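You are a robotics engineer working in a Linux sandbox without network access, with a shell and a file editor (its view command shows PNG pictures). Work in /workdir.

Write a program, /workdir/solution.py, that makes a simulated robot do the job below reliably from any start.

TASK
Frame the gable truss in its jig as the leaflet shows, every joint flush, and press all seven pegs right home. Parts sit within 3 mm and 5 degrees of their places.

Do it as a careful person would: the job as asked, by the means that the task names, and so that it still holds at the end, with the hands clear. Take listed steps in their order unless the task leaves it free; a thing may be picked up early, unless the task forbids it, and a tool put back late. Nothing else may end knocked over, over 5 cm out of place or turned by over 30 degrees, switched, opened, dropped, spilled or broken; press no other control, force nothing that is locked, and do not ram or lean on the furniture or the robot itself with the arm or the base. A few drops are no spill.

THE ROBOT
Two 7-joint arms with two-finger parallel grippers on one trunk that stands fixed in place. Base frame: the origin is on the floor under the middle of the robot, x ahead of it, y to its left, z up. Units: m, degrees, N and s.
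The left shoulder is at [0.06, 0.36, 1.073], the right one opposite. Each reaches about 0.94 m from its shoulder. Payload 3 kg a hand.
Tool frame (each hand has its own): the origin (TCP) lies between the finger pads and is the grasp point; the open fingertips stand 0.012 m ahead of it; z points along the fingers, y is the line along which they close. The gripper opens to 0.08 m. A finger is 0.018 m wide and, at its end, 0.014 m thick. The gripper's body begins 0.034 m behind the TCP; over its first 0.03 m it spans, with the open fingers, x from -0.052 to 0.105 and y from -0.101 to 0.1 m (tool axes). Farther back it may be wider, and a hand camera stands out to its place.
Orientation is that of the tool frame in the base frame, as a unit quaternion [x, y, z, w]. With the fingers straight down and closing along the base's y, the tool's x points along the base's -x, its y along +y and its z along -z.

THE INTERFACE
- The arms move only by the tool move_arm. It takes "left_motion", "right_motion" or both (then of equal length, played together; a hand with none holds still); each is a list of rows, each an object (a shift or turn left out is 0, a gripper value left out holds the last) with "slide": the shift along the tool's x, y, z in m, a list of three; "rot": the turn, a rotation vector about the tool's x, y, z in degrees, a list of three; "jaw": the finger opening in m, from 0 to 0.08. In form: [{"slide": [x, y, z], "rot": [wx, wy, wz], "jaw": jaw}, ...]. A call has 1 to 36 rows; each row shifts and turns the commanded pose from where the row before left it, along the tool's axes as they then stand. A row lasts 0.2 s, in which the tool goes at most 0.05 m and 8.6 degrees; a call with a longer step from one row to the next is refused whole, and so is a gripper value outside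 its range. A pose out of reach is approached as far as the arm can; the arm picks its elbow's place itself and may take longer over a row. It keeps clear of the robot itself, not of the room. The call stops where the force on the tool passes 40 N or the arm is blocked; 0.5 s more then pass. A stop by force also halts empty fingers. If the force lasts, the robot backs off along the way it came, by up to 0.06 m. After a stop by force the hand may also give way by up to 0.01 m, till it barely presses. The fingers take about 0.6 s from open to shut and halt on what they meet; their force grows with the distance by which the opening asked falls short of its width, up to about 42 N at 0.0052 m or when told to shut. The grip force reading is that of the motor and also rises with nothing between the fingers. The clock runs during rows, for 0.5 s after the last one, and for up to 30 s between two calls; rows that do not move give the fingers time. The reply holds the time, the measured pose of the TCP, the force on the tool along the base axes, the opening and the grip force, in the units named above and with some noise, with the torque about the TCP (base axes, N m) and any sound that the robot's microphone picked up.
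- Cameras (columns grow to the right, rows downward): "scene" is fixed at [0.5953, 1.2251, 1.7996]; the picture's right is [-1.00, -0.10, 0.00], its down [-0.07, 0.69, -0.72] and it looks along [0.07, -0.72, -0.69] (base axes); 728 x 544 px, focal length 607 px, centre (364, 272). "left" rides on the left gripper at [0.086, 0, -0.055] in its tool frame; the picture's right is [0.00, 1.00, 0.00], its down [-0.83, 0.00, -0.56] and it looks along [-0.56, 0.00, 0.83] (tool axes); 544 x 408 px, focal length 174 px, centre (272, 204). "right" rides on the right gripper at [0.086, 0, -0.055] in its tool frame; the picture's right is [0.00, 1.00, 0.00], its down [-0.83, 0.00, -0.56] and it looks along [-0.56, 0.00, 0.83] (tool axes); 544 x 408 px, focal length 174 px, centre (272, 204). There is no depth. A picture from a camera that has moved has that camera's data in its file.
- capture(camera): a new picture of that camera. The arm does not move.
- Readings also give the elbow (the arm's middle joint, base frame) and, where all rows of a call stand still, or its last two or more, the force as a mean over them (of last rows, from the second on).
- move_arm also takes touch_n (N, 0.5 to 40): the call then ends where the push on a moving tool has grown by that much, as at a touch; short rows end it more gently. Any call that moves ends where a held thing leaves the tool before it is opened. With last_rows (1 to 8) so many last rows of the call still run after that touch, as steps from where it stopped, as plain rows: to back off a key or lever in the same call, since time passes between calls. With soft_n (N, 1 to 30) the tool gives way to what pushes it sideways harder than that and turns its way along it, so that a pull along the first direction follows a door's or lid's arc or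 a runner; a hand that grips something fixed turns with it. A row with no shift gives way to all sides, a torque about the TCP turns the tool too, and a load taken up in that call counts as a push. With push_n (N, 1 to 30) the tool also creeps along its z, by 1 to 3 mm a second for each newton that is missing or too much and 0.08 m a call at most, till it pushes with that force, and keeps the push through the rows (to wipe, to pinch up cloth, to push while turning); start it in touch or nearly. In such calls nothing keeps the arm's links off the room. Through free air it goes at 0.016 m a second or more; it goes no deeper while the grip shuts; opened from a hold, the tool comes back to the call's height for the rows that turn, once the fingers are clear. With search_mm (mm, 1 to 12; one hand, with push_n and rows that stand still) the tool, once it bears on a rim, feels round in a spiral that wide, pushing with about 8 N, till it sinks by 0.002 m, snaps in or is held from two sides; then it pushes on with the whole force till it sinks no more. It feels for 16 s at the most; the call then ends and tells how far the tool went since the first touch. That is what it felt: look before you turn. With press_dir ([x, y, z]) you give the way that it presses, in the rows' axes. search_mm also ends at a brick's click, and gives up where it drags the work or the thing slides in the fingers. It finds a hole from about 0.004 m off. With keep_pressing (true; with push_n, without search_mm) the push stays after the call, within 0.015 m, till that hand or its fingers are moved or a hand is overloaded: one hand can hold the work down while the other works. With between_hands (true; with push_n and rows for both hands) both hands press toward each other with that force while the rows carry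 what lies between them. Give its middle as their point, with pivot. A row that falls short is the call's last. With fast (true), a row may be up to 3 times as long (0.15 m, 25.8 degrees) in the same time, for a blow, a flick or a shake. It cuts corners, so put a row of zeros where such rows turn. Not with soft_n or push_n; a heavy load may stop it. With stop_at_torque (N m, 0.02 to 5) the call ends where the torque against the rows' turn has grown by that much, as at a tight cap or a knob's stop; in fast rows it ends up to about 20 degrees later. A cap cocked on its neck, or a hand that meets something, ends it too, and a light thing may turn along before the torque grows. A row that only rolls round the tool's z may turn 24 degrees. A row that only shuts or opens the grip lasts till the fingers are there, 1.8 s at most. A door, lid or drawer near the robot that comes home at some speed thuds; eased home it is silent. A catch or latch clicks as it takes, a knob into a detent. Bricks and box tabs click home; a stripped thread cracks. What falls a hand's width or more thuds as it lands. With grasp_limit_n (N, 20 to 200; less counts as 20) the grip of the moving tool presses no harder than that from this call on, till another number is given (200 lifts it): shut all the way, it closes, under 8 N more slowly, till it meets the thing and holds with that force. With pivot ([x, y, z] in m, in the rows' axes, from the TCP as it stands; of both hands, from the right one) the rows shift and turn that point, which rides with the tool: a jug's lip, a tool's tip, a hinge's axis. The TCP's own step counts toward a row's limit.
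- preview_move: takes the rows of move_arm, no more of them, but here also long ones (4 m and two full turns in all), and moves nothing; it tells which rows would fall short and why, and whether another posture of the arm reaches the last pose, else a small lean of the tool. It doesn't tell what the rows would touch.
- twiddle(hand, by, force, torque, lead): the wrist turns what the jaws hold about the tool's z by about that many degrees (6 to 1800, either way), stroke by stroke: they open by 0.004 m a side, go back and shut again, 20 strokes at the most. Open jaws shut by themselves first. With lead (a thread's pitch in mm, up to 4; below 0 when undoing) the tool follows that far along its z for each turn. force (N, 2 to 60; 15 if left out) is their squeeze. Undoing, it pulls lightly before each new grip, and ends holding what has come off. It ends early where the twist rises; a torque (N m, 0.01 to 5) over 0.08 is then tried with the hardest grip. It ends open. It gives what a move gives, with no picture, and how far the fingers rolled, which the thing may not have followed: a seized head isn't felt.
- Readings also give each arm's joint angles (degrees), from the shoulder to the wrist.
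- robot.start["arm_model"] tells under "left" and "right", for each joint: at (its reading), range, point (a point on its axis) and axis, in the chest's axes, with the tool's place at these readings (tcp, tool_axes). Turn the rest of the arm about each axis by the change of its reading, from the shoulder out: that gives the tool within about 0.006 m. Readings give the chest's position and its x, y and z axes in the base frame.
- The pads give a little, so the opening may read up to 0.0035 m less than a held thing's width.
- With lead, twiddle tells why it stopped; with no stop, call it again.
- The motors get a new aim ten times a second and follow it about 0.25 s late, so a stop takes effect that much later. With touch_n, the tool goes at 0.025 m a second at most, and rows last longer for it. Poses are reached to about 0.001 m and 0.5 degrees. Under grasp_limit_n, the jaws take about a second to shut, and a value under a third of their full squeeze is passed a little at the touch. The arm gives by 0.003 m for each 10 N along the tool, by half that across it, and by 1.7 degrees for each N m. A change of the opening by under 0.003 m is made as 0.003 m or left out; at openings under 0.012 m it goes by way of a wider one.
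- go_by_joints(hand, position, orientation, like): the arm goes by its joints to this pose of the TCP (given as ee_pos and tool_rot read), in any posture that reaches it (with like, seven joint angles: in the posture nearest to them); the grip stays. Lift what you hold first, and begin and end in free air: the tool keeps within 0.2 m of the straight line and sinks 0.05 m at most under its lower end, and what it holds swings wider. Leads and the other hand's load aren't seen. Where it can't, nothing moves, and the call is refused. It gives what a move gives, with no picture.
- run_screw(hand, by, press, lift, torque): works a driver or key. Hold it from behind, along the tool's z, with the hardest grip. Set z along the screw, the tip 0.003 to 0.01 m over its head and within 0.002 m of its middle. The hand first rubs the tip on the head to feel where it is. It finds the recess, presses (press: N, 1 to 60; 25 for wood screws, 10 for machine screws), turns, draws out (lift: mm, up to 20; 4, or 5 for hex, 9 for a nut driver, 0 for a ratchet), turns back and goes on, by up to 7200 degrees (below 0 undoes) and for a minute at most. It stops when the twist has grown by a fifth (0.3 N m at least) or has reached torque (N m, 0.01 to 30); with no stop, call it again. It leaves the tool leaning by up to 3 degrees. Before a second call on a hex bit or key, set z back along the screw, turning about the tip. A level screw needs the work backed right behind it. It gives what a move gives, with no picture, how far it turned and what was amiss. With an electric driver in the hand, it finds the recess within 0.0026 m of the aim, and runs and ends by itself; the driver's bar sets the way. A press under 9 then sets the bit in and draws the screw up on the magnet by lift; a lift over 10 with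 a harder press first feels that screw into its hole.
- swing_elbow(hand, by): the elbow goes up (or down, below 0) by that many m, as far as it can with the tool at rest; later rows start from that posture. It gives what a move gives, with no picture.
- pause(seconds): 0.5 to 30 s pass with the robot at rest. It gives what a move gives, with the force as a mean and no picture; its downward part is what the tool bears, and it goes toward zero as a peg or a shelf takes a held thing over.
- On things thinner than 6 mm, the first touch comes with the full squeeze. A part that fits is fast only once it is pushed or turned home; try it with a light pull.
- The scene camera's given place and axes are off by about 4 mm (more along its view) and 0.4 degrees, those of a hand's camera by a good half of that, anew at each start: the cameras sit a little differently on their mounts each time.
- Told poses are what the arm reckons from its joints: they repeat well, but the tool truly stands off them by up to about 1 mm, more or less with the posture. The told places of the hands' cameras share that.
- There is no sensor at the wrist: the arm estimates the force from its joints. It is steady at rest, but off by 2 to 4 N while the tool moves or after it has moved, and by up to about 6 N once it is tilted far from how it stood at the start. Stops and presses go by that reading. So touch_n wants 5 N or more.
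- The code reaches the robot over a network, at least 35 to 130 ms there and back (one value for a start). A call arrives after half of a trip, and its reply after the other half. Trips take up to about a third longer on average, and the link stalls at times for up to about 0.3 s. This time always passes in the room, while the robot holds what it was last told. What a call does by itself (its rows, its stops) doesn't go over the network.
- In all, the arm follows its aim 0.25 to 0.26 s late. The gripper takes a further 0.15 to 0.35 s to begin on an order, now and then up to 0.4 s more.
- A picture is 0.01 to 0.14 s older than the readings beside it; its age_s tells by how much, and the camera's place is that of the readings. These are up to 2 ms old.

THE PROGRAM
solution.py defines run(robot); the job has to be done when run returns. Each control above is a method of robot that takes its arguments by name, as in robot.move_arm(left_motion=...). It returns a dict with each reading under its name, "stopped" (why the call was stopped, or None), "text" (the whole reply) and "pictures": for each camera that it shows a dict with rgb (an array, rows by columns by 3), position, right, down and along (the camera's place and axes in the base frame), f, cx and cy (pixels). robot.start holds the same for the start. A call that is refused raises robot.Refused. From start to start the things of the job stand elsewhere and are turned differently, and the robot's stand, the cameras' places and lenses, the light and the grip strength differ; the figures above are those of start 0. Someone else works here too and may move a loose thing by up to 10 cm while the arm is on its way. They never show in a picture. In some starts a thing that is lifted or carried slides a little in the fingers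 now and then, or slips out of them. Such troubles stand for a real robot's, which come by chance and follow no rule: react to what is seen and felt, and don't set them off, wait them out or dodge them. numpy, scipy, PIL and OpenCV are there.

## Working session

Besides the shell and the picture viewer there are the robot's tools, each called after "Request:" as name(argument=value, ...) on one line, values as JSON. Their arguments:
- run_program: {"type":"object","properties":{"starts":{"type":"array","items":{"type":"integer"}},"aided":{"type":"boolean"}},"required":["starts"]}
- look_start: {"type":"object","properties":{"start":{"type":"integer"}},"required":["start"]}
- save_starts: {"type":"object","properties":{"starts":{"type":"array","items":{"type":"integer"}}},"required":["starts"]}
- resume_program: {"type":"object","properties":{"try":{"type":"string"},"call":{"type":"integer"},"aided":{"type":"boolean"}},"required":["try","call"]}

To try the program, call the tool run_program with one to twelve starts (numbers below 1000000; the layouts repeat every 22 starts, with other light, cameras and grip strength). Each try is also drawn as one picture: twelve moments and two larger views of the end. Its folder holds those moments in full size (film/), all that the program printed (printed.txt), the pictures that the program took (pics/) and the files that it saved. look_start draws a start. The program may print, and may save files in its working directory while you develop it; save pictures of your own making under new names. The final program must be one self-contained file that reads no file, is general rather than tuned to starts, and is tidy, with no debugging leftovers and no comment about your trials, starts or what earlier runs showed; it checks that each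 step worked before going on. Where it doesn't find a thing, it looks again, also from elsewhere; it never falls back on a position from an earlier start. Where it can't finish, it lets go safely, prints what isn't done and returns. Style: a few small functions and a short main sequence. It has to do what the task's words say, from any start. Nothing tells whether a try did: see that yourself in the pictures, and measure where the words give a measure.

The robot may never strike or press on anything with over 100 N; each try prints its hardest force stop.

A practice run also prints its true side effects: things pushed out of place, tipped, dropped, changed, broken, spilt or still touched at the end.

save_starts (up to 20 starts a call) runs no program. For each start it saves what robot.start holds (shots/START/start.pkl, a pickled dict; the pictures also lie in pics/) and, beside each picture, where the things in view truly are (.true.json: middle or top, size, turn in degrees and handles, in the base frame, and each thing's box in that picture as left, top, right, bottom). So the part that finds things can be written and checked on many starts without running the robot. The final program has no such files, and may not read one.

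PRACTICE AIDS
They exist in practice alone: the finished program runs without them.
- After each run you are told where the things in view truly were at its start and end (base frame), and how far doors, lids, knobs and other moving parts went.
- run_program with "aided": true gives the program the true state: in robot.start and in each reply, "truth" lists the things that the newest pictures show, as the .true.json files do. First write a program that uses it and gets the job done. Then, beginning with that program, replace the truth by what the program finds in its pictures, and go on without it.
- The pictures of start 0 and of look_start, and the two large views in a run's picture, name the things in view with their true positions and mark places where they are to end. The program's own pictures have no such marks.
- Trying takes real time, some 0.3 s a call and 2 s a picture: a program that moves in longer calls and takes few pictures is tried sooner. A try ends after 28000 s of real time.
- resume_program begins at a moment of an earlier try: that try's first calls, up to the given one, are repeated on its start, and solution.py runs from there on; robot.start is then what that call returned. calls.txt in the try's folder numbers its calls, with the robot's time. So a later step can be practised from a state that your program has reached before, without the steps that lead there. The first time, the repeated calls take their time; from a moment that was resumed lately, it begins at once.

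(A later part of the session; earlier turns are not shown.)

```bash
cd /workdir && sed -n 1,520p solution.py
```

```text
"""Frame the gable truss in its jig and peg it.

All poses are 4 x 4 matrices in the jig's frame: the origin lies on the board under the tie beam's
middle, x points to the apex, y to the left. Each timber is drawn where it belongs in the truss, so
its pose is the identity once it is in its place. Drawings are in mm, everything else in m.
"""
import contextlib
import itertools
from collections import Counter

import cv2
import numpy as np
from numpy.linalg import inv, norm
from scipy.optimize import least_squares
from scipy.spatial.distance import cdist
from scipy.spatial.transform import Rotation

X, Y, Z = np.eye(3)
HOME = np.eye(4)
BOARD_HEIGHT = 0.752        # rough height of the jig's board over the floor
BENCH = -0.012              # the bench top, from the board's top
BENCH_FRONT = -0.21         # the bench's front edge lies at least this far before the tie beam
BOARD_FRONT = -0.094        # the board's front edge
THICK = 0.038               # every timber's thickness
PEG_LENGTH, PEG_RADIUS = 0.055, 0.006
EDGE, BRINK, LINE, RIM = range(4)   # marks: a timber's outline, a step into the dark, a drawn line, a peg's outline


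class Trouble(Exception):
    """A step did not work."""


# ---------------------------------------------------------------- geometry

def frame(xyz=(0, 0, 0), turn=(0, 0, 0)):
    pose = np.eye(4)
    pose[:3, :3] = Rotation.from_rotvec(turn, degrees=True).as_matrix()
    pose[:3, 3] = xyz
    return pose


def turn_of(pose):
    return Rotation.from_matrix(pose[:3, :3]).as_rotvec(degrees=True)


def apply(pose, points):
    return np.asarray(points) @ pose[:3, :3].T + pose[:3, 3]


def raised(pose, by):
    return frame(by * Z) @ pose


def unit(v):
    return v / (norm(v, axis=-1, keepdims=True) + 1e-12)


def bearing(v):
    return np.degrees(np.arctan2(v[1], v[0]))


def lattice(*axes):
    return np.array(list(itertools.product(*axes)), float)


def stroke(a, b, kind, out=Z, rounding=0.0, step=2.5):
    """Marks along a straight line, a row each: place, tangent, outward side, rounding, kind."""
    a, b = np.array(a, float), np.array(b, float)
    count = max(1, round(norm(b - a) / step))
    return [[*(a + (i + 0.5) / count * (b - a) - rounding * out), *unit(b - a), *out, rounding, kind]
            for i in range(count)]


def circle(centre, radius, kind, facing=0, rounding=0.0):
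    """Marks round a hole, or round a peg's end that faces up (1) or down (-1)."""
    spokes = [np.array([np.cos(a), np.sin(a), 0]) for a in np.radians(range(0, 360, 15))]
    return [[*(centre + radius * s), *np.cross(Z, s), *(s + facing * Z if facing else -s), rounding, kind]
            for s in spokes]


def edges(polygon, low, high, rounding=0.0):
    """Marks along the edges of an upright prism."""
    if cv2.contourArea(np.float32(polygon), True) < 0:
        polygon = polygon[::-1]
    marks, corners, up = [], np.c_[polygon, np.full(len(polygon), low)], (high - low) * Z
    for before, a, b in zip(np.roll(corners, 1, 0), corners, np.roll(corners, -1, 0)):
        out = np.cross(unit(b - a), Z)
        marks += stroke(a, b, EDGE, out - Z) + stroke(a + up, b + up, EDGE, out + Z, rounding)
        marks += stroke(a, a + up, EDGE, out + np.cross(unit(a - before), Z))
    return marks


def rectangle(x0, x1, y0, y1):
    return np.array([(x0, y0), (x1, y0), (x1, y1), (x0, y1)], float)


def mirrored(points):
    return [(p[0], -p[1], *p[2:]) for p in points[::-1]]


class Shape:
    """Flat layers of polygons, with the marks by which a camera can place them."""
    centre, twin = HOME, None

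    def __init__(self, layers, depth, marks):
        corners = np.vstack([polygon for layer in layers for polygon in layer])
        self.depth = depth
        self.low, self.high = np.r_[corners.min(0) - 2, 0], np.r_[corners.max(0) + 2, depth * len(layers)]
        self.cells = np.zeros((len(layers) + 2, *np.int32((self.high - self.low)[:2] * 2 + 1)), np.uint8)
        for cells, layer in zip(self.cells[1:], layers):
            for polygon in layer:
                cv2.fillPoly(cells, [np.int32((polygon - self.low[:2])[:, ::-1] * 32)], 1, shift=4)
        self.table = np.array(marks)
        self.prisms = [np.vstack([np.c_[polygon, np.full(len(polygon), depth * z)] for z in (i, i + 1)]) / 1000
                       for i, layer in enumerate(layers) for polygon in layer]
        grid = (lattice(*map(np.arange, self.low, self.high, (6, 6, 9.5))) + 4.5 * Z) / 1000
        self.core = grid[self.holds(grid)]

    def lying(self, rolls=0):
        """The pose in which it lies along x on the origin, rolled by so many quarter turns."""
        return HOME

    def squared(self, pose):
        """The pose into which level fingers roll it as they shut."""
        return pose

    def outline(self, rolls=0):
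        return [cv2.convexHull(np.float32(apply(self.lying(rolls), prism)[:, :2]))[:, 0] for prism in self.prisms]

    def holds(self, points):
        """Which of these points (own frame) lie in the wood."""
        index = (points * 1000 - self.low)[..., [2, 0, 1]] * [1 / self.depth, 2, 2] + [1, 0.5, 0.5]
        index = np.int32(np.clip(index, 0, np.array(self.cells.shape) - 1))
        return self.cells[index[..., 0], index[..., 1], index[..., 2]] > 0

    def crosses(self, eye, points, beyond=np.inf):
        """Which rays from the eye (own frame) meet the wood, up to `beyond` times the way to the points."""
        rays = points - eye
        ends = np.sort((np.array([self.low, self.high])[:, None] / 1000 - eye) / (rays + 1e-12), axis=0)
        enter, leave = np.maximum(ends[0].max(1), 0), np.minimum(ends[1].min(1), beyond)
        met = leave > enter
        steps = np.linspace(enter[met] + 1e-4, leave[met] - 1e-4, 40)
        met[met] = self.holds(eye + steps[..., None] * rays[met]).any(0)
        return met

    def marks(self, eye):
        """The marks that show from the eye (own frame): places, tangents, outward sides, kinds."""
        points, tangents, kinds = self.table[:, :3] / 1000, self.table[:, 3:6], self.table[:, 10]
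        out = unit(np.cross(points - eye, tangents))
        out *= np.where((out * self.table[:, 6:9]).sum(1, keepdims=True) < 0, -1, 1)
        points = points + self.table[:, 9:10] / 1000 * out
        outer = np.isin(kinds, (EDGE, RIM))
        shown = ~self.crosses(eye, points + 0.0013 * out, np.where(outer, np.inf, 0.98))
        sunk = (kinds == BRINK) & (points[:, 2] < 0.03)
        shown[sunk] = ~self.crosses(eye * [1, 1, 0.88], points[sunk], 0.98)
        shown &= outer | (abs(unit(points - eye)[:, 2]) > 0.3)
        return points[shown], tangents[shown], out[shown], kinds[shown]


class Timber(Shape):
    """A half-lapped member. `hold` is where it balances in a grip, `shifts` are other grips along it."""
    height = THICK

    def __init__(self, name, lower, upper, holes, hold, axis, width, shifts, letter=None, marks=()):
        layers = [[np.array(p, float) for p in layer] for layer in (lower, upper)]
        marks = sum([edges(p, 0, 19) for p in layers[0]] + [edges(p, 19, 38, 1.6) for p in layers[1]], list(marks))
        for x, y, z in holes:
            marks += circle(np.array([x, y, min(z, 37)]), 6.5, BRINK)
        self.axis = np.r_[axis, 0.0]
        if letter is not None:
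            stem, across = np.r_[hold[:2], 38] + letter * self.axis, 5.5 * np.cross(Z, self.axis)
            marks += stroke(stem - across, stem + across, LINE, step=0.6)
        super().__init__(layers, 19, marks)
        self.name, self.width, self.shifts = name, width / 1000, np.array(shifts) / 1000
        self.centre = frame(np.array(hold) / 1000, bearing(axis) * Z)
        self.peg_holes = [np.array(hole) / 1000 for hole in holes if hole[2] == 38]
        self.middle = raised(self.centre, THICK / 2 - self.centre[2, 3])
        section = lattice((-0.008, 0.008), (-0.45 * self.width, 0.45 * self.width), (0.01, 0.03))
        self.solid = [s for s in sorted([0, *self.shifts], key=abs)
                      if self.holds(apply(inv(self.lying()), section + s * X)).all()]

    def section(self, rolls):
        """Its width and height when it has rolled by so many quarter turns."""
        return (THICK, self.width) if rolls % 2 else (self.width, THICK)

    def lying(self, rolls=0):
        return frame(self.section(rolls)[1] / 2 * Z, 90 * rolls * X) @ inv(self.middle)

    def roll(self, pose):
        """How far it has rolled about its length, in quarter turns."""
        return bearing((pose @ self.centre)[2, [2, 1]]) / 90

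    def squared(self, pose):
        return pose @ self.middle @ frame(turn=90 * (round(self.roll(pose)) - self.roll(pose)) * X) @ inv(self.middle)

    def lookalikes(self, pose):
        """The poses in which it takes up much the same room: rolled, or turned end for end."""
        return [self.squared(pose) @ self.middle @ frame(turn=flip * Z) @ frame(turn=roll * X) @ inv(self.middle)
                for flip in (0, 180) for roll in range(0, 360, 30)]

    def levelled(self, pose):
        """The nearest pose in which it lies flat on the board or the bench."""
        lying = self.lying(round(self.roll(pose)))
        middle = (pose @ self.middle)[:3, 3]
        return frame((*middle[:2], floor_under(middle)), bearing(pose[:3, :3] @ self.axis) * Z) @ lying


class Peg(Shape):
    """A peg standing on its origin."""
    name, width, height, centre = "peg", 2 * PEG_RADIUS, PEG_LENGTH, frame((0, 0, PEG_LENGTH - 0.005))

    def __init__(self):
        marks = stroke((6, 0, 2), (6, 0, 53), RIM, X, 6) + stroke((-6, 0, 2), (-6, 0, 53), RIM, -X, 6)
        marks += circle(53 * Z, 4, RIM, 1, 2) + circle(2 * Z, 4, RIM, -1, 2)
        super().__init__([[np.array(circle(0 * Z, 6, RIM))[:, :2]]], 55, marks)

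    def lying(self, rolls=0):
        return frame(PEG_RADIUS * Z, 90 * Y) @ frame(-PEG_LENGTH / 2 * Z)

    def squared(self, pose):
        """One that is seen nearly flat on the board or the bench lies exactly so."""
        middle, axis = apply(pose, PEG_LENGTH / 2 * Z), pose[:3, 2]
        rest = np.r_[middle[:2], floor_under(middle) + PEG_RADIUS]
        if middle[2] > rest[2] + 0.005:
            return pose
        return frame(rest, np.degrees(axis[2]) * unit(np.cross(Z, axis))) @ frame(-middle) @ pose


class Rack(Shape):
    """The block in which the loose pegs stand."""
    name = "peg block"
    slots = lattice((-0.021, 0.021), (-0.0645, -0.0215, 0.0215, 0.0645), [0.008])

    def __init__(self):
        top = np.c_[rectangle(-42.5, 42.5, -90, 90), [28] * 4]
        marks = [m for a, b in zip(np.roll(top, 1, 0), top) for m in stroke(a, b, BRINK, np.cross(unit(b - a), Z))]
        super().__init__([[top[:, :2]]], 28, marks)


class Jig(Shape):
    """The board's drawn outline and the six blocks that hold the tie beam."""
    centre, board = frame((0.08, 0, 0)), rectangle(-174, 174, -370, 370) / 1000

    def __init__(self):
        lines = [[(19, 0), (19, 335), (-19, 335), (-19, 0)], [(-69, 0), (-47, 28.5), (221, 28.5), (243, 0)],
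                 [(218.75, 0), (-28.75, 330), (-69, 330), (-69, 320.3), (171.25, 0)],
                 [(68, 9), (28, 9), (116.7, 127.3), (136.7, 100.6), (68, 9)]]
        blocks = [rectangle(20, 41, 104, 156), rectangle(-44, -20, 100, 162), rectangle(-19, 19, 338, 362)]
        marks = [m for line in lines + [mirrored(line) for line in lines] for a, b in zip(line, line[1:])
                 for m in stroke((*a, 0), (*b, 0), LINE, step=3)]
        super().__init__([blocks + [block * [1, -1] for block in blocks]], 11, marks)


def both_sides(name, lower, upper, holes, hold, axis, width, shifts, letters):
    left = Timber("left " + name, lower, upper, holes, hold, axis, width, shifts, letters[0])
    right = Timber("right " + name, [mirrored(p) for p in lower], [mirrored(p) for p in upper],
                   mirrored(holes), *mirrored([axis, hold]), width, shifts, letters[1])
    left.twin, right.twin = right, left
    return [left, right]


def draw_timbers():
    """The six timbers in the leaflet's order."""
    inner, end = [(-19, 29.5), (19, 29.5), (19, 201.3), (-19, 252)], [(-19, 318.7), (19, 268), (19, 335), (-19, 335)]
    shoulders = [mark for y, out, side in ((201.3, 1, 1), (201.3, 1, -1), (268, -1, 1), (268, -1, -1))
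                 for mark in stroke((19, side * y, 37.5), (-19, side * (y + 50.7), 37.5), BRINK,
                                    out * (0.8 * X + 0.6 * side * Y), step=5)]
    tie = Timber("tie beam", [[(-19, -335), (19, -335), (19, 335), (-19, 335)]],
                 [inner, end, mirrored(inner), mirrored(end)], [(0, 0, 19), (0, 260, 19), (0, -260, 19)],
                 hold=(0, 0, 17), axis=(0, 1), width=38, shifts=(-160, -100, -40, 40, 100, 160), marks=shoulders)
    side = [(148.6, 28.5), (83.9, 28.5), (68.5, 8), (26, 8), (41.4, 28.5), (-47, 28.5)]
    post = Timber("king post", [[(-69, 0), (-47, -28.5), (-20, -28.5), (-20, 28.5), (-47, 28.5)],
                                [(20, -28.5), (221, -28.5), (243, 0), (221, 28.5), (20, 28.5)]],
                  [[(170, 0)] + side + [(-69, 0)] + mirrored(side),
                   [(220, 0), (198.6, -28.5), (221, -28.5), (243, 0), (221, 28.5), (198.6, 28.5)]],
                  [(0, 0, 38), (184.1, 14.5, 19), (184.1, -14.5, 19)],
                  hold=(96, 0, 28), axis=(1, 0), width=57, shifts=(-130, -96, -66, 15, 30, 114))
    struts = both_sides("strut", [[(43.4, 29.5), (83.4, 29.5), (136.7, 100.6), (116.7, 127.3)]],
                        [[(28, 9), (68, 9), (115.6, 72.5), (95.6, 99.2)]], [(118.1, 102.5, 19)],
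                        hold=(90, 65, 28), axis=(0.6, 0.8), width=32, shifts=(-15,), letters=(-17.9, -25.1))
    rafters = both_sides("rafter", [[(149.1, 29.5), (196.6, 29.5), (20, 265), (20, 201.7), (95.6, 100.8),
                                     (116.7, 129), (138, 100.6), (116.9, 72.5)],
                                    [(-20, 255), (-20, 318.3), (-28.75, 330), (-69, 330), (-69, 320.3)]],
                         [[(170.9, 0.5), (218.4, 0.5), (-28.75, 330), (-69, 330), (-69, 320.3)]],
                         [(184.1, 14.5, 38), (118.1, 102.5, 38), (0, 260, 38)],
                         hold=(72, 164, 28), axis=(0.6, -0.8), width=38, shifts=range(-180, 181, 15),
                         letters=(-25.2, -17.8))
    return [tie, post] + struts + rafters


JIG, RACK, TIMBERS = Jig(), Rack(), draw_timbers()
HOLES = sorted((hole * [1, 1, 0] for timber in TIMBERS for hole in timber.peg_holes), key=lambda hole: -hole[1])
PEGS = [Peg() for _ in HOLES]
PEG_HOLE = Shape([[np.zeros((3, 2))]], 1, circle(37.2 * Z, 6.9, BRINK))


def floor_under(points):
    return np.where((abs(points[..., :2] - JIG.centre[:2, 3]) < JIG.board[2]).all(-1), 0, BENCH)


# ---------------------------------------------------------------- seeing

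CAMERA = frame((0.0856, 0, -0.0545), -34.2 * Y) @ frame(turn=90 * Z)    # a hand camera in its tool's frame
WORK_AREA = np.array([(-0.28, -0.85), (0.4, 0.85)])


class View:
    """A picture and its camera's pose; `jaw` tells where the fingers hide a hand camera's view."""

    def __init__(self, picture, base=HOME, mount=HOME, jaw=None):
        self.rgb = np.float32(picture["rgb"])
        self.focal, self.middle = picture["f"], np.array([picture["cx"], picture["cy"]]) - 0.5
        axes = np.transpose([picture["right"], picture["down"], picture["along"]])
        self.told = frame(picture["position"], turn_of(axes))
        self.pose = base @ self.told @ mount
        self.free = np.zeros(self.rgb.shape[:2], np.uint8)
        self.free[4:-4, 4:-4] = 1
        if jaw is not None:
            self.hide_gripper(jaw / 2)

    def hide_gripper(self, half):
        tip = lattice((-0.011, 0.011), (half - 0.002, half + 0.017), (-0.013, 0.014))
        stem = np.r_[lattice((-0.012, 0.012), (half, half + 0.019), [-0.008]),
                     lattice((-0.014, 0.014), (half + 0.003, half + 0.031), (-0.024, -0.04))]
        for corners, side in itertools.product((tip, stem), (1, -1)):
            pixels = self.project(apply(self.pose @ inv(CAMERA), corners * [1, side, 1]))
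            cv2.fillConvexPoly(self.free, cv2.convexHull(np.int32(pixels.round())), 0)
        self.free[int(self.middle[1] + 0.77 * self.focal):] = 0

    def project(self, points):
        seen = apply(inv(self.pose), points)
        return self.middle + self.focal * seen[..., :2] / np.maximum(seen[..., 2:], 1e-4)


def sample(image, pixels):
    shape = pixels.shape[:-1] + image.shape[2:]
    if not pixels.size:
        return np.zeros(shape)
    where = np.clip(pixels, -9, 9999).astype(np.float32).reshape(len(pixels), -1, 2)
    return cv2.remap(image, where, None, cv2.INTER_LINEAR).reshape(shape)


def colour_balance(view):
    """Gains that take the colour cast out of a view of the bare board, whose colour pales with the light."""
    pixels = view.project(lattice(np.arange(-0.08, 0.24, 0.01), np.arange(-0.3, 0.3, 0.01), [0]))
    board = sample(view.rgb, pixels[sample(view.free, pixels) > 0]) + 1
    board = board[board[:, 0] <= max(250, np.percentile(board[:, 0], 20))]
    green = board[:, 1:2]
    return np.median([1.068, 1, 0.874] * green * (green / 210) ** [-0.2, 0, 0.25] / board, axis=0)


def tones(rgb):
    """Warmth, greenness and lightness, as logarithms so that exposure changes the first two little."""
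    r, g, b = np.moveaxis(np.log(rgb + 8), -1, 0)
    return r - b, g - r, (r + g) / 2


def materials(rgb):
    """Which pixels look like timber, like the bench, and like pale wood."""
    warm, green, light = tones(rgb)
    timber, bench = warm > np.interp(light, (4.7, 5.5), (0.68, 0.38)), green > 0.09
    return timber, bench, (warm > 0.07) & (light > 4.7) & ~timber & ~bench


def timber_tint(rgb):
    timber, bench, pale = materials(rgb)
    return 1.0 * timber - bench - pale


def pale_tint(rgb):
    timber, bench, pale = materials(rgb)
    return 1.0 * pale - bench - timber


def peg_tint(rgb):
    """Oak is yellower than the board and less red than the timber; bright colours pale."""
    warm, green, light = tones(rgb)
    glare = np.maximum(light - 4.8, 0)
    return np.tanh(np.minimum(8 * (warm + green + 0.23 * glare - 0.35), 5 * (warm + 3.6 * green - 0.4 * glare + 0.42)))


def visible_marks(view, shape, pose, others):
    """The shape's marks that lie in the picture and clear of the other things."""
    eye = view.pose[:3, 3]
    points, tangents, out, kinds = shape.marks(apply(inv(pose), eye))
    keep = sample(view.free, view.project(apply(pose, points))) > 0
    for (other, where), aside in itertools.product(others, (-0.002, 0.003)):
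        beside = apply(inv(where) @ pose, (points + aside * out)[keep])
        keep[keep] = ~other.crosses(apply(inv(where), eye), beside, np.where(kinds[keep] == EDGE, np.inf, 1))
    return points[keep], tangents[keep], out[keep], kinds[keep]


def read_profiles(colours, kinds):
    """Where each mark shows in its colour profile (pixels from the middle), and whether it does."""
    warm, green, light = tones(colours)
    cooler = np.maximum(warm[:, 2:-8] - warm[:, 8:-2], green[:, 8:-2] - green[:, 2:-8]) / 0.16
    glare = np.clip(2 * (light[:, :-10] - 5), 0, 1)
    contrast = norm(np.log(colours[:, 3:-7] + 8) - np.log(colours[:, 7:-3] + 8), axis=2) / (0.18 - 0.13 * glare)
    contrast = np.maximum(contrast, (green[:, 2:-8] - green[:, 8:-2]) / 0.07)
    strength = np.choose(np.int32(kinds)[:, None], [
        cooler,
        np.maximum(cooler, (light[:, 3:-7] - light[:, 7:-3]) / 0.15),
        (np.minimum(light[:, :-10], light[:, 10:]) - light[:, 5:-5]) / 0.07,
        contrast ** 0.2 * (warm[:, :-10] > 0.35 - 0.1 * glare)])
    middle = (strength.shape[1] - 1) / 2
    best = (strength * (1 - 0.4 * np.linspace(-1, 1, strength.shape[1]) ** 2)).argmax(1)
    rows = np.arange(len(best))
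    near = colours[rows[:, None], best[:, None] + np.arange(11)]
    slope = np.maximum((np.diff(near[:, 1:10], axis=1) * (near[:, 9:10] - near[:, 1:2])).sum(2), 0) ** 2 + 1e-9
    grey = near[..., :2].sum(2)
    dip = np.linspace(grey[:, 0], grey[:, -1], 11).T - grey
    dip = np.maximum(dip - 0.3 * dip.max(1, keepdims=True), 0) + 1e-9
    fine = np.where(kinds == LINE, dip @ np.arange(-5, 6) / dip.sum(1), slope @ np.arange(-3.5, 4) / slope.sum(1))
    return (best + fine - middle) / 2, strength[rows, best] > 1


def match(view, shape, pose, reach, others):
    """Seek each visible mark within `reach` pixels: places, pixels found, normals, found or not, kinds."""
    points, tangents, out, kinds = visible_marks(view, shape, pose, others)
    if not len(points):
        return points, np.zeros((0, 2)), np.zeros((0, 2)), np.zeros(0, bool), kinds
    pixels, ahead, outside = (view.project(apply(pose, points + 1e-4 * d)) for d in (0, tangents, out))
    along = unit(ahead - pixels)
    normals = along[:, ::-1] * [1, -1]
    normals *= np.where((normals * (outside - pixels)).sum(1, keepdims=True) < 0, -1, 1)
    across = np.arange(-reach - 2.5, reach + 2.6, 0.5)[:, None] * normals[:, None]
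    colours = np.mean([sample(view.rgb, (pixels + k * along)[:, None] + across) for k in (-1, 0, 1)], axis=0)
    offsets, found = read_profiles(colours, kinds)
    return points, pixels + offsets[:, None] * normals, normals, found, kinds


def agreement(shape, pose, views, others):
    """The shares of the visible marks that show where they should: of the outline, and of the details."""
    rows = []
    for view in views:
        points, pixels, normals, found, kinds = match(view, shape, pose, 2, others)
        points = apply(pose, points)
        allowed = np.maximum(1.3, 0.0007 * view.focal / norm(points - view.pose[:3, 3], axis=1))
        rows.append([found & (abs(((view.project(points) - pixels) * normals).sum(1)) < allowed), kinds == EDGE])
    agree, outline = np.hstack(rows)
    return {name: agree[group].mean() for name, group in (("outline", outline), ("details", ~outline))
            if group.sum() >= max(12, len(agree) / 25)}


def fit(shape, guess, views, slack, reach, others=()):
    """Pull a shape onto its marks in the views. Returns its pose and the share of marks that agree.

    `slack` is how far the guess may be off: along, across and up in mm, then roll, pitch and yaw in degrees.
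    """
    def posed(change):
        return guess @ shape.centre @ frame(change[:3] / 1000, change[3:]) @ inv(shape.centre)

    def misses(change):
        return np.concatenate([((view.project(apply(posed(change), points)) - pixels) * normals).sum(1)
                               for view, (points, pixels, normals, _, _) in zip(views, matches)])

    change, stiffness = np.zeros(6), np.array(slack, float) ** -2
    for span in [s for s in (24, 16, 11, 7, 5, 3, 2, 2) if s <= reach]:
        matches = [match(view, shape, posed(change), span, others) for view in views]
        found = np.concatenate([m[3] for m in matches])
        miss, step = misses(change), np.zeros(6)
        slopes = np.stack([(misses(change + e / 100) - miss) * 100 for e in np.eye(6)], axis=1)
        for scale in np.geomspace(span, max(span / 8, 0.4), 6):
            weighed = slopes.T * found / (1 + ((miss + slopes @ step) / scale) ** 2)
            step = -np.linalg.solve(weighed @ slopes + np.diag(stiffness), weighed @ miss + stiffness * change)
        change += step
    return posed(change), min(agreement(shape, posed(change), views, others).values(), default=0)


class Plan:
    """A map from above of where the views show a tint at all of the given heights."""

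    def __init__(self, views, tint, heights, low, high, cell):
        self.low, self.cell = np.array(low), cell
        x, y = np.meshgrid(*(np.arange(a, b, cell) for a, b in zip(low, high)), indexing="ij")
        total, weights = np.zeros(x.shape), np.full(x.shape, 1.0)
        for view in views:
            tinted = np.float32(tint(cv2.GaussianBlur(view.rgb, (0, 0), 0.7)) * view.free)
            levels = [np.dstack([x, y, np.full(x.shape, z)]) for z in heights]
            vote = np.min([sample(tinted, view.project(level)) for level in levels], axis=0)
            weight = (view.focal / norm(levels[0] - view.pose[:3, 3], axis=2) / 100) ** 2
            total += weight * vote
            weights += weight * abs(vote)
        self.votes = np.float32(total / weights)

    def blank(self, things):
        for thing, pose in things:
            cells = (apply(pose, thing.table[:, :3] / 1000)[:, :2] - self.low) / self.cell
            cv2.fillConvexPoly(self.votes, cv2.convexHull(np.int32(cells[:, ::-1].round())), 0)

    def stencil(self, outline, yaw):
        half = int(max(norm(p, axis=1).max() for p in outline) / self.cell) + 6
        inside = np.zeros((2 * half + 1,) * 2, np.uint8)
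        for polygon in outline:
            cells = polygon @ frame(turn=yaw * Z)[:2, :2].T / self.cell + half
            cv2.fillPoly(inside, [np.int32(cells[:, ::-1] * 16)], 1, shift=4)
        ring = cv2.dilate(inside, cv2.getStructuringElement(cv2.MORPH_ELLIPSE, (9, 9))) - inside
        return np.float32(inside / inside.sum() - ring / ring.sum()) / 2

    def candidates(self, outline, yaws, count):
        """The places where an outline fits best, as (x, y, yaw)."""
        peaks = []
        for yaw in yaws:
            score = cv2.filter2D(self.votes, -1, self.stencil(outline, yaw), borderType=cv2.BORDER_CONSTANT)
            tops = np.argwhere((score == cv2.dilate(score, np.ones((7, 7)))) & (score > 0.2))
            peaks += [(score[i, j], *(self.low + self.cell * np.array([i, j])), yaw) for i, j in tops]
        chosen = []
        for _, x, y, yaw in sorted(peaks, reverse=True):
            if len(chosen) < count and all(np.hypot(x - a, y - b) > 0.025 or 20 < (yaw - c) % 360 < 340
                                           for a, b, c in chosen):
                chosen.append((x, y, yaw))
        return chosen


def find_jig(views):
    """The jig's pose in the views' frame, or None."""
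    plan = Plan(views, pale_tint, [BOARD_HEIGHT], (0.2, -0.9), (1.3, 1.2), 0.005)
    fits = [fit(JIG, frame((x, y, BOARD_HEIGHT), yaw * Z) @ inv(JIG.centre), [view], (15, 15, 5, 0.3, 0.3, 3), 7)
            for x, y, yaw in plan.candidates([JIG.board], range(-30, 31, 2), 3) for view in views]
    pose, share = max(fits, key=lambda f: f[1], default=(None, 0))
```

```bash
cd /workdir && sed -n 520,980p solution.py
```

```text
    pose, share = max(fits, key=lambda f: f[1], default=(None, 0))
    return pose if share > 0.55 else None


def overlap(thing, pose, others):
    """The share of a thing that would lie inside the others or the bench."""
    core = apply(pose, thing.core)
    return np.mean(np.any([core[:, 2] < floor_under(core)]
                          + [other.holds(apply(inv(where), core)) for other, where in others], axis=0))


def merit(thing, pose, views, others):
    """How well a pose explains the views, from 0 to 1; 0 where the thing cannot lie or is hardly seen."""
    in_hole = thing in PEGS and abs(pose[2, 2]) > 0.97
    if (overlap(thing, raised(pose, 0.035 * in_hole), others) > 0.15
            or sum(len(visible_marks(view, thing, pose, others)[0]) for view in views) < 80):
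        return 0
    shares = agreement(thing, pose, views, others)
    details = shares.get("details", 0.45)
    return 0.75 * shares.get("outline", details) + 0.25 * details


def best_fit(thing, guesses, views, slack, reach, others, best=(None, 0)):
    """The best of the guesses once they are fitted, or the best so far, as (pose, merit)."""
    poses = [fit(thing, guess, views, slack, reach, others)[0] for guess in guesses]
    return max([best] + [(pose, merit(thing, pose, views, others)) for pose in poses], key=lambda rated: rated[1])


def flat_guesses(thing, views, others, area, floor, count, rolls=0):
    """Poses in which a timber or the peg block may lie at about this height."""
    area = np.clip(area + np.array([[-1], [1]]) * max(0, np.vstack(thing.outline()).max() - 0.1), *WORK_AREA)
    plan = Plan(views, pale_tint if thing is RACK else timber_tint, [floor + 0.008, floor + 0.027], *area, 0.004)
    plan.blank([(other, pose) for other, pose in others if floor < 0.02])
    return [frame((x, y, floor), yaw * Z) @ thing.lying(rolls)
            for x, y, yaw in plan.candidates(thing.outline(rolls), range(0, 360, 4), count)]


def ground(spots, others):
    """The points over these spots on which a peg would come to rest."""
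    column = np.c_[spots, np.zeros(len(spots))] + np.arange(BENCH - 0.001, 0.04, 0.002)[:, None, None] * Z
    solid = np.any([column[..., 2] < floor_under(column)] + [
        other.holds(apply(inv(pose), column)) for other, pose in others + [(JIG, HOME)]], axis=0)
    return np.c_[spots, np.where(solid, column[..., 2], -1).max(0) + 0.001]


def peg_guesses(views, others, area, count):
    """Poses in which a loose peg may lie, lean or stand: where its colour stands out in the views."""
    def tint_at(points):
        return np.mean([sample(tinted, view.project(points)) for view, tinted in zip(views, tints)], axis=(0, 2))

    tints = [np.float32(peg_tint(cv2.GaussianBlur(view.rgb, (0, 0), 0.7)) * view.free) for view in views]
    feet = ground(lattice(*map(np.arange, *area, (0.004, 0.004))), others)
    rod, rated = lattice([0], [0], np.linspace(0.006, 0.049, 4)), []
    for pitch, yaw in [(90, 0), *itertools.product((0, 15, 40, 65), range(0, 360, 12))]:
        turn = frame(PEG_RADIUS * np.cos(np.radians(pitch)) * Z, yaw * Z) @ frame(turn=(90 - pitch) * Y)
        inside, left, right, ends = (tint_at(feet[:, None] + apply(turn, points))
                                     for points in (rod, rod + 0.01 * Y, rod - 0.01 * Y, [-0.007 * Z, 0.062 * Z]))
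        score = inside - 0.6 * np.maximum(left, right) - 0.3 * ends - 0.15 * (0 < pitch < 90)
        rated += [(score[i], frame(feet[i]) @ turn) for i in np.argsort(-score)[:40]]
    chosen = []
    for _, pose in sorted(rated, key=lambda r: -r[0]):
        if len(chosen) < count and all(norm(apply(pose - other, PEG_LENGTH / 2 * Z)) > 0.01 for other in chosen):
            chosen += [pose] * bool(overlap(PEGS[0], pose, others) < 0.3)
    return chosen


def search_peg(peg, views, others, area):
    guesses = peg_guesses(views, others, area, 14) + [frame(hole + 0.015 * Z) for hole in HOLES]
    guesses += [pose @ frame(slot) for other, pose in others if other is RACK for slot in RACK.slots]
    resting = best_fit(peg, guesses, views, (0.05, 5, 8, 12, 0.1, 0.01), 7, others)
    return best_fit(peg, guesses, views, (5, 5, 8, 12, 12, 0.01), 7, others, resting)


def search(thing, views, others, area, fallen):
    """The best match in an area for a thing that lies flat on the bench or may have fallen, as (pose, merit)."""
    if thing in PEGS:
        return search_peg(thing, views, others, area)
    guesses = flat_guesses(thing, views, others, area, BENCH, 8)
    best = best_fit(thing, guesses, views, (15, 10, 1, 0.3, 0.3, 5), 7, others)
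    for rolls, floor in itertools.product((0, 1, -1, 2), (-0.006, 0.012, 0.036)):
        if fallen and best[1] < 0.92:
            guesses = flat_guesses(thing, views, others, area, floor, 6, rolls)
            best = best_fit(thing, guesses, views, (15, 10, 10, 8, 8, 5), 11, others, best)
    if fallen and 0 < best[1] < 0.92:
        best = best_fit(thing, thing.lookalikes(best[0]), views, (15, 10, 10, 8, 8, 5), 11, others, best)
    return best


# ---------------------------------------------------------------- the arms

OPEN = 0.08
SAFE_HEIGHT = 0.095         # an empty hand passes over everything at this height of its TCP


def pointing_down(xyz, yaw, lean=0.0):
    """A tool pose whose camera looks toward `yaw`; a lean above 0 lowers the camera."""
    return frame(xyz, yaw * Z) @ frame(turn=(180 - lean) * Y)


def hand_points(jaw):
    """Points on the fingers, the palm and the camera, with a little margin, in the tool's frame."""
    finger = [(0, 0.013), (0.008, 0.013), (0.015, 0.013), (0, 0), (0.016, 0), (0, -0.012), (0.019, -0.012),
              (0.01, -0.023), (0.028, -0.023)]
    return np.vstack([[(x, side * (jaw / 2 + y), z) for x in (-0.01, 0, 0.01) for side in (1, -1) for y, z in finger],
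                      lattice(np.linspace(-0.025, 0.025, 6), np.linspace(-0.102, 0.102, 23), [-0.031]),
                      lattice([-0.052], np.linspace(-0.04, 0.04, 9), [-0.056]),
                      lattice((0.075, 0.085, 0.095, 0.105), np.linspace(-0.024, 0.024, 7), [-0.035])])


class Arm:
    def __init__(self, robot, side):
        self.robot, self.side, self.reading = robot, side, robot.start
        model = robot.start["arm_model"][side]
        self.shoulder = np.add(robot.start["chest position"], model["point"][0])
        upward = -np.sign(np.dot(model["axis"][6], np.array(model["tool_axes"])[2]))
        self.roll_range = np.sort(upward * np.array(model["range"][6]))
        self.base = frame((-0.6, 0, -BOARD_HEIGHT))     # the robot's base in the jig's frame, rough until it is seen
        self.mount = HOME                   # the camera's mounting error
        self.shift = self.twist = HOME      # from the told tool pose to the one that the last picture showed
        self.aim = self.told()              # the commanded pose, from which the next rows go on
        self.jaw, self.snaps = OPEN, 0
        self.balance = np.ones(3)           # takes the colour cast out of the camera's pictures

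    def told(self):
        return frame(self.reading[self.side + "_ee_pos"],
                     Rotation.from_quat(self.reading[self.side + "_tool_rot"]).as_rotvec(degrees=True))

    @property
    def tool(self):
        return self.shift @ self.base @ self.told() @ self.twist

    @property
    def width(self):
        return self.reading[self.side + "_width"]

    @property
    def force(self):
        return np.array(self.reading[self.side + "_wrist_force"])

    @property
    def winding(self):
        """How far the upper arm has wound about itself. This grows as the arm works, and ends at a joint's stop."""
        return abs(self.reading[self.side + "_joint angles"][2])

    def heading(self, point):
        return bearing(np.asarray(point)[:2] - apply(self.base, self.shoulder)[:2])

    def posture(self, tool):
        """For a tool pose: the wrist's distance from the shoulder, its roll, and the sine of its bend."""
        axis = tool[:3, 2]
        flange = tool[:3, 3] - 0.207 * axis - apply(self.base, self.shoulder)
        outward = unit(flange - axis * (flange @ axis))
        roll = np.degrees(np.arctan2(-outward @ tool[:3, 1], -outward @ tool[:3, 0]))
        wrist, middle = flange - 0.088 * outward, self.roll_range.mean()
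        stretch = norm(wrist)
        slope = np.arccos(min(1, (stretch ** 2 + 0.048) / (0.786 * stretch))) - np.arcsin(wrist[2] / stretch) + 0.21
        forearm = np.cos(slope) * unit(wrist * [1, 1, 0]) - np.sin(slope) * Z
        return stretch, middle + (roll - middle + 180) % 360 - 180, forearm @ outward

    def strain(self, tool):
        """0 for an easy pose, more near the arm's limits, infinite beyond them."""
        stretch, roll, bend = self.posture(tool)
        spare = min(roll - self.roll_range[0], self.roll_range[1] - roll)
        if not 0.34 < stretch < 0.714 or spare < 12:
            return np.inf
        return (max(0, (stretch - 0.69) / 0.012) ** 2 + max(0, (30 - spare) / 12) ** 2 + abs(roll) / 300
                + 20 * norm(tool[:2, 2]) * max(0, 0.5 - bend))

    def send(self, rows, **options):
        """Play rows. Returns why they were stopped, if they were."""
        for first in range(0, len(rows), 36):
            self.reading = self.robot.move_arm(**{self.side + "_motion": rows[first:first + 36]}, **options)
            self.snaps += "snap" in self.reading["text"]
            stopped = self.reading["stopped"] or "out of reach" * ("out of reach" in self.reading["text"])
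            if stopped:
                break
        told = self.told()
        if stopped and "on the row's line" not in stopped:
            self.aim = told
        elif norm((self.aim - told)[:3, 3]) > 0.0008 and self.force[2] < 5:
            self.aim = frame(told[:3, 3], turn_of(self.aim))
        return stopped

    def move(self, tool, jaw=None, step=0.045, **options):
        """Go straight to a tool pose, turning the way that the last joint allows."""
        start, self.aim = self.aim, inv(self.shift @ self.base) @ tool @ inv(self.twist)
        yaws = [self.posture(pose)[1] + self.heading(pose[:3, 3]) for pose in (self.base @ start, tool)]
        spin, way = (yaws[1] - yaws[0]) * Z, self.aim[:3, 3] - start[:3, 3]
        tilt = turn_of(inv(frame(turn=spin) @ start) @ self.aim)
        count = int(1.5 * max(norm(way) / step, (norm(spin) + norm(tilt)) / 8)) + 1
        poses = [frame(start[:3, 3] + t * way, t * spin) @ frame(turn=turn_of(start)) @ frame(turn=t * tilt)
                 for t in (u * u * (3 - 2 * u) for u in np.linspace(0, 1, count + 1))]
        steps = [inv(a) @ b for a, b in zip(poses, poses[1:])]
        rows = [{"slide": s[:3, 3].tolist(), "rot": turn_of(s).tolist()} for s in steps] + [{}]
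        if jaw is not None and jaw != self.jaw:
            rows[0]["jaw"] = self.jaw = float(jaw)
            rows += [{}] * (6 - len(rows))
        return self.send(rows, **options)

    def set_jaw(self, *openings):
        self.jaw = float(openings[-1])
        if self.send([{"jaw": float(opening)} for opening in openings] + [{}]):
            self.send([{"jaw": self.jaw}, {}])

    def close_on(self, width):
        """Ease the fingers shut. Returns whether they hold a thing of this width."""
        self.set_jaw(width + 0.003, width, 0)
        return self.holds(width)

    def holds(self, width):
        return abs(self.width - width) < 0.004

    def travel(self, tool, jaw=None, height=SAFE_HEIGHT, step=0.045):
        """Rise, cross on the robot's side of the leaflet, and come down."""
        here = self.tool
        start, end = (raised(pose, max(0, height - pose[2, 3])) for pose in (here, tool))
        route = [start, end]
        if abs(start[1, 3] - end[1, 3]) > 0.1:
            route[1:1] = [frame(min(0, 0.1 - p[0, 3]) * X) @ p for p in route if abs(p[1, 3]) > 0.25]
        for pose in route:
            if min(norm((pose - other)[:3, 3]) for other in (self.tool, tool)) > 0.004:
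                if self.move(pose, jaw if pose is end else None, step):
                    return
        self.move(tool, jaw, step)

    def nudge(self, by, step=0.003, **options):
        return self.move(frame(by) @ self.shift @ self.base @ self.aim @ self.twist, step=step, **options)

    def press(self, limit):
        """Bear down step by step, easing off sideways loads, up to a force or until something snaps home."""
        rest = self.force
        for _ in range(18):
            load = self.force - rest
            if load[2] > (12 if self.snaps else limit):
                break
            self.nudge(np.r_[0.00012 * load[:2], -0.003 if load[2] < 25 else -0.002])

    def set_down(self):
        """Lower whatever the hand still holds until it rests, and let go."""
        if self.jaw == 0 and self.width > 0.005:
            self.nudge(-self.tool[2, 3] * Z, touch_n=10)
            self.set_jaw(min(self.width + 0.008, OPEN))

    def is_at(self, tool):
        return norm((tool - self.tool)[:3, 3]) < 0.015

    def park(self):
        """Draw back to the robot's side, and there unwind the arm."""
        way = np.array([0.44, 0.55 * self.shoulder[1], -0.08])
        told = pointing_down(self.shoulder + way, bearing(way))
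        for _ in range(3):
            if not self.is_at(self.base @ told):
                self.travel(self.base @ told, OPEN)
        if self.winding > 15 or not self.is_at(self.base @ told):
            self.reading = self.robot.go_by_joints(hand=self.side, position=told[:3, 3].tolist(),
                                                   orientation=Rotation.from_matrix(told[:3, :3]).as_quat().tolist(),
                                                   like=[float(bearing(way)), -5, 0, 138, 0, 47, 0])
            self.aim = self.told()

    def capture(self):
        picture = self.robot.capture(camera=self.side)["pictures"][self.side]
        view = View(picture, self.base, self.mount, self.width)
        view.rgb *= self.balance
        return view

    def trust(self, view):
        """Take the tool's pose from a view that has been set right on the jig's lines."""
        seen, told = view.pose @ inv(CAMERA @ self.mount), self.base @ self.told()
        self.shift, self.twist = frame(seen[:3, 3] - told[:3, 3]), frame(turn=turn_of(inv(told) @ seen))

    def viewpoint(self, point, height, roll=0.0, lean=0.0):
        """A pose at this height from which the camera sees the point: over it, or as near as the arm gets."""
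        yaw = self.heading(point)
        outward = frame(turn=yaw * Z)[:3, 0]
        poses = [pointing_down(np.r_[point[:2], height] + d * outward, yaw + roll, lean)
                 for d in sorted(np.arange(-0.9, 0.4, 0.02), key=abs)]
        return min(poses, key=self.strain)

    def calibrate(self):
        """Find the camera's mounting error, its colour cast and the jig's exact place from views of the board."""
        def errors(v):
            base, mount = frame(v[:3] / 1000, v[3:6]) @ self.base, frame(v[6:9] / 1000, v[9:])
            gaps = [inv(true) @ base @ told @ mount for told, true in pairs]
            return np.r_[np.ravel([(g[:3, 3] * 3000, turn_of(g) * 12) for g in gaps]),
                         v * [0.02, 0.02, 0.1, 3, 3, 0.3, 0.4, 0.4, 0.4, 3, 3, 3]]

        pairs, views = [], []
        spot = (0.04, np.clip(apply(self.base, self.shoulder)[1], -0.2, 0.2) * 0.8)
        for height, roll, lean in ((0.2, 0, -10), (0.14, 0, 22), (0.11, 80, 0), (0.08, 0, -28), (0.11, -80, 0)):
            self.travel(self.viewpoint(spot, height, roll, lean), OPEN)
            views.append(self.capture())
            jig, share = fit(JIG, HOME, views[-1:], (15, 15, 8, 1, 1, 2), 11)
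            if share > 0.5:
                pairs.append((views[-1].told, inv(jig) @ views[-1].pose))
                self.base = frame(-jig[:3, 3]) @ self.base
        if len(pairs) < 2:
            raise Trouble("the %s camera does not find the jig's lines" % self.side)
        best = least_squares(errors, np.zeros(12), loss="soft_l1").x
        self.base, self.mount = frame(best[:3] / 1000, best[3:6]) @ self.base, frame(best[6:9] / 1000, best[9:])
        for view in views:
            view.pose = self.base @ view.told @ self.mount
        self.balance = colour_balance(views[0])
        self.trust(views[-1])


# ---------------------------------------------------------------- the bench

LOOKOUTS = [(0.04, -0.55), (0.1, -0.25), (0.14, -0.08), (0.14, 0.1), (0.1, 0.35), (0.04, 0.65),
            (-0.12, 0.5), (-0.1, 0.2), (-0.1, -0.1), (-0.12, -0.4), (-0.12, -0.7)]


class Bench:
    """The two arms, and where the things are known to lie."""

    def __init__(self, robot):
        self.robot = robot
        self.arms = [Arm(robot, "left"), Arm(robot, "right")]
        self.poses = {}
        self.racked = list(PEGS)

    def others(self, but=None):
        return [(thing, pose) for thing, pose in self.poses.items() if thing is not but]

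    def clashes(self, points, but=None):
        """Whether any of the points lies in the bench, the jig or a thing."""
        return ((points[:, 2] < floor_under(points)).any()
                or any(shape.holds(apply(inv(pose), points)).any() for shape, pose in self.others(but) + [(JIG, HOME)]))

    def arm_near(self, point):
        return min(self.arms, key=lambda arm: abs(apply(arm.base, arm.shoulder)[1] - point[1]))

    def use(self, arm):
        for other in self.arms:
            if other is not arm or arm.winding > 40:
                other.park()
        return arm

    def look(self, arm):
        """A hand camera's view, set right on whatever it shows of the jig's lines."""
        view = arm.capture()
        jig, share = fit(JIG, HOME, [view], (1, 1, 1, 0.15, 0.15, 0.15), 3, self.others())
        if share > 0.5:
            view.pose = inv(jig) @ view.pose
        arm.trust(view)
        return view

    def refit(self, thing, views, slack, reach):
        """Update a thing's pose from views. Returns whether it was there."""
        pose, share = fit(thing, self.poses[thing], views, slack, reach, self.others(thing))
        if share < 0.55:
            return False
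        if thing in TIMBERS and apply(pose - thing.levelled(pose), thing.core)[:, 2].max() < 0.006:
            pose, _ = fit(thing, thing.levelled(pose), views, (3, 3, 0.02, 0.02, 0.02, 1), 7, self.others(thing))
        self.poses[thing] = pose
        return True

    def survey(self, spots, height, rolls=(0,)):
        """Views of some spots by the hand nearest to them; rolling the hand shows them from other sides."""
        arm, views = self.use(self.arm_near(np.mean(spots, axis=0))), []
        for spot, roll in itertools.product(spots, rolls):
            arm.travel(arm.viewpoint(spot, height, roll), OPEN)
            views.append(self.look(arm))
        return views

    def inspect(self):
        """See where the timbers on the board now lie."""
        views = self.survey([(0.05, -0.15), (0.14, 0), (0.05, 0.15)], 0.16)
        for timber in TIMBERS:
            if floor_under((self.poses[timber] @ timber.centre)[:3, 3]) == 0:
                if not self.refit(timber, views, (6, 4, 4, 0.3, 0.3, 2), 11):
                    self.seek(timber)

    def find(self, thing, views, area, fallen):
        """Search an area for a thing, without taking its mirror image for it. Returns whether it was found."""
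        pose, share = search(thing, views, self.others(), area, fallen)
        if share < (0.72 if thing in TIMBERS else 0.68):
            return False
        if thing.twin:
            rival, rival_share = search(thing.twin, views, self.others(), area, fallen)
            if rival_share > share and overlap(thing, pose, [(thing.twin, rival)]) > 0.4:
                return False
        self.poses[thing] = pose
        if thing is RACK:
            self.restock(views)
        return True

    def restock(self, views):
        """See which slots of the peg block hold a peg; the nearest ones are to be used first."""
        fits = [fit(PEGS[0], self.poses[RACK] @ frame(slot), views, (1, 1, 0.5, 1, 1, 0.01), 3, self.others())
                for slot in RACK.slots]
        found = [pose for pose, _ in sorted(fits, key=lambda f: -f[1])[:len(self.racked)]]
        shoulder = apply(self.arms[1].base, self.arms[1].shoulder)
        self.poses.update(zip(self.racked, sorted(found, key=lambda pose: norm(pose[:3, 3] - shoulder))))

    def seek(self, thing):
        """Look for a thing round where it was last known to be, then along the whole bench."""
        if thing in self.racked:
            slot = self.poses.get(thing, HOME)
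            self.poses = {other: pose for other, pose in self.others() if other not in self.racked}
            self.seek(RACK)
            if norm((self.poses[thing] - slot)[:3, 3]) > 0.004:
                return
            self.racked.remove(thing)
        last = [(self.poses.pop(thing) @ thing.centre)[:2, 3]] if thing in self.poses else []
        for spot in last + [spot - 0.04 for spot in last] + LOOKOUTS:
            if thing in PEGS:
                views = self.survey([spot], 0.12, rolls=(180, 90, 0, -90))
            else:
                views = self.survey(spot + rectangle(-0.05, 0.11, -0.07, 0.07), 0.18)
            if self.find(thing, views, np.clip(spot + np.array([[-0.22], [0.24]]), *WORK_AREA), thing is not RACK):
                return
        raise Trouble("the %s is not in sight" % thing.name)


def locate_jig(bench):
    """The jig's pose in the robot's frame, from the first pictures or else with the arms drawn back."""
    pictures = bench.robot.start["pictures"]
    for _ in range(2):
        jig = find_jig([View(picture, jaw=None if name == "scene" else OPEN) for name, picture in pictures.items()])
        if jig is not None:
            return frame(jig[:3, 3], bearing(jig[:3, 0]) * Z)
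        for arm in bench.arms:
            arm.park()
        pictures = {name: bench.robot.capture(camera=name)["pictures"][name] for name in pictures}
    raise Trouble("the jig is not in sight")


def measure_bench(bench):
    """Find the jig, calibrate both hand cameras on it, and find the timbers and the pegs."""
    jig, views = locate_jig(bench), []
    for arm in bench.arms:
        arm.base = inv(jig)
    for arm, side in zip(bench.arms[::-1], (-1, 1)):
        bench.use(arm).calibrate()
        views += bench.survey([(-0.1, 0.2 * side), (-0.06, 0.47 * side), (0.08, 0.55 * side)], 0.2)
    for thing in 2 * sorted(TIMBERS, key=lambda t: -len(t.core)) + [RACK]:
        if thing not in bench.poses:
            bench.find(thing, views, WORK_AREA, fallen=False)
    for thing in TIMBERS + [RACK]:
        if thing not in bench.poses:
            bench.seek(thing)


# ---------------------------------------------------------------- carrying

CARRY_HEIGHT = 0.064        # a carried thing's underside passes over the truss and the pegs
HOVER = 0.05                # a held thing is lined up this far over its goal
CHANCE = np.random.default_rng(0)
PEG_START = 0.025           # a peg is let go in its hole with its foot this high


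def grip_width(thing, grip):
    return thing.height if abs(grip[2, 1]) > 0.9 else thing.width


def finger_room(bench, thing, pose, grip):
    """How much wider than the thing the fingers can open there; 0 if the hand does not fit."""
    askew = thing in TIMBERS and abs(turn_of(inv(bench.poses[thing]) @ thing.squared(bench.poses[thing]))).max() > 8
    return next((gap for gap in (0.016 + 0.014 * askew, 0.016, 0.006)
                 if not bench.clashes(apply(pose @ grip, hand_points(grip_width(thing, grip) + gap)), thing)), 0)
```

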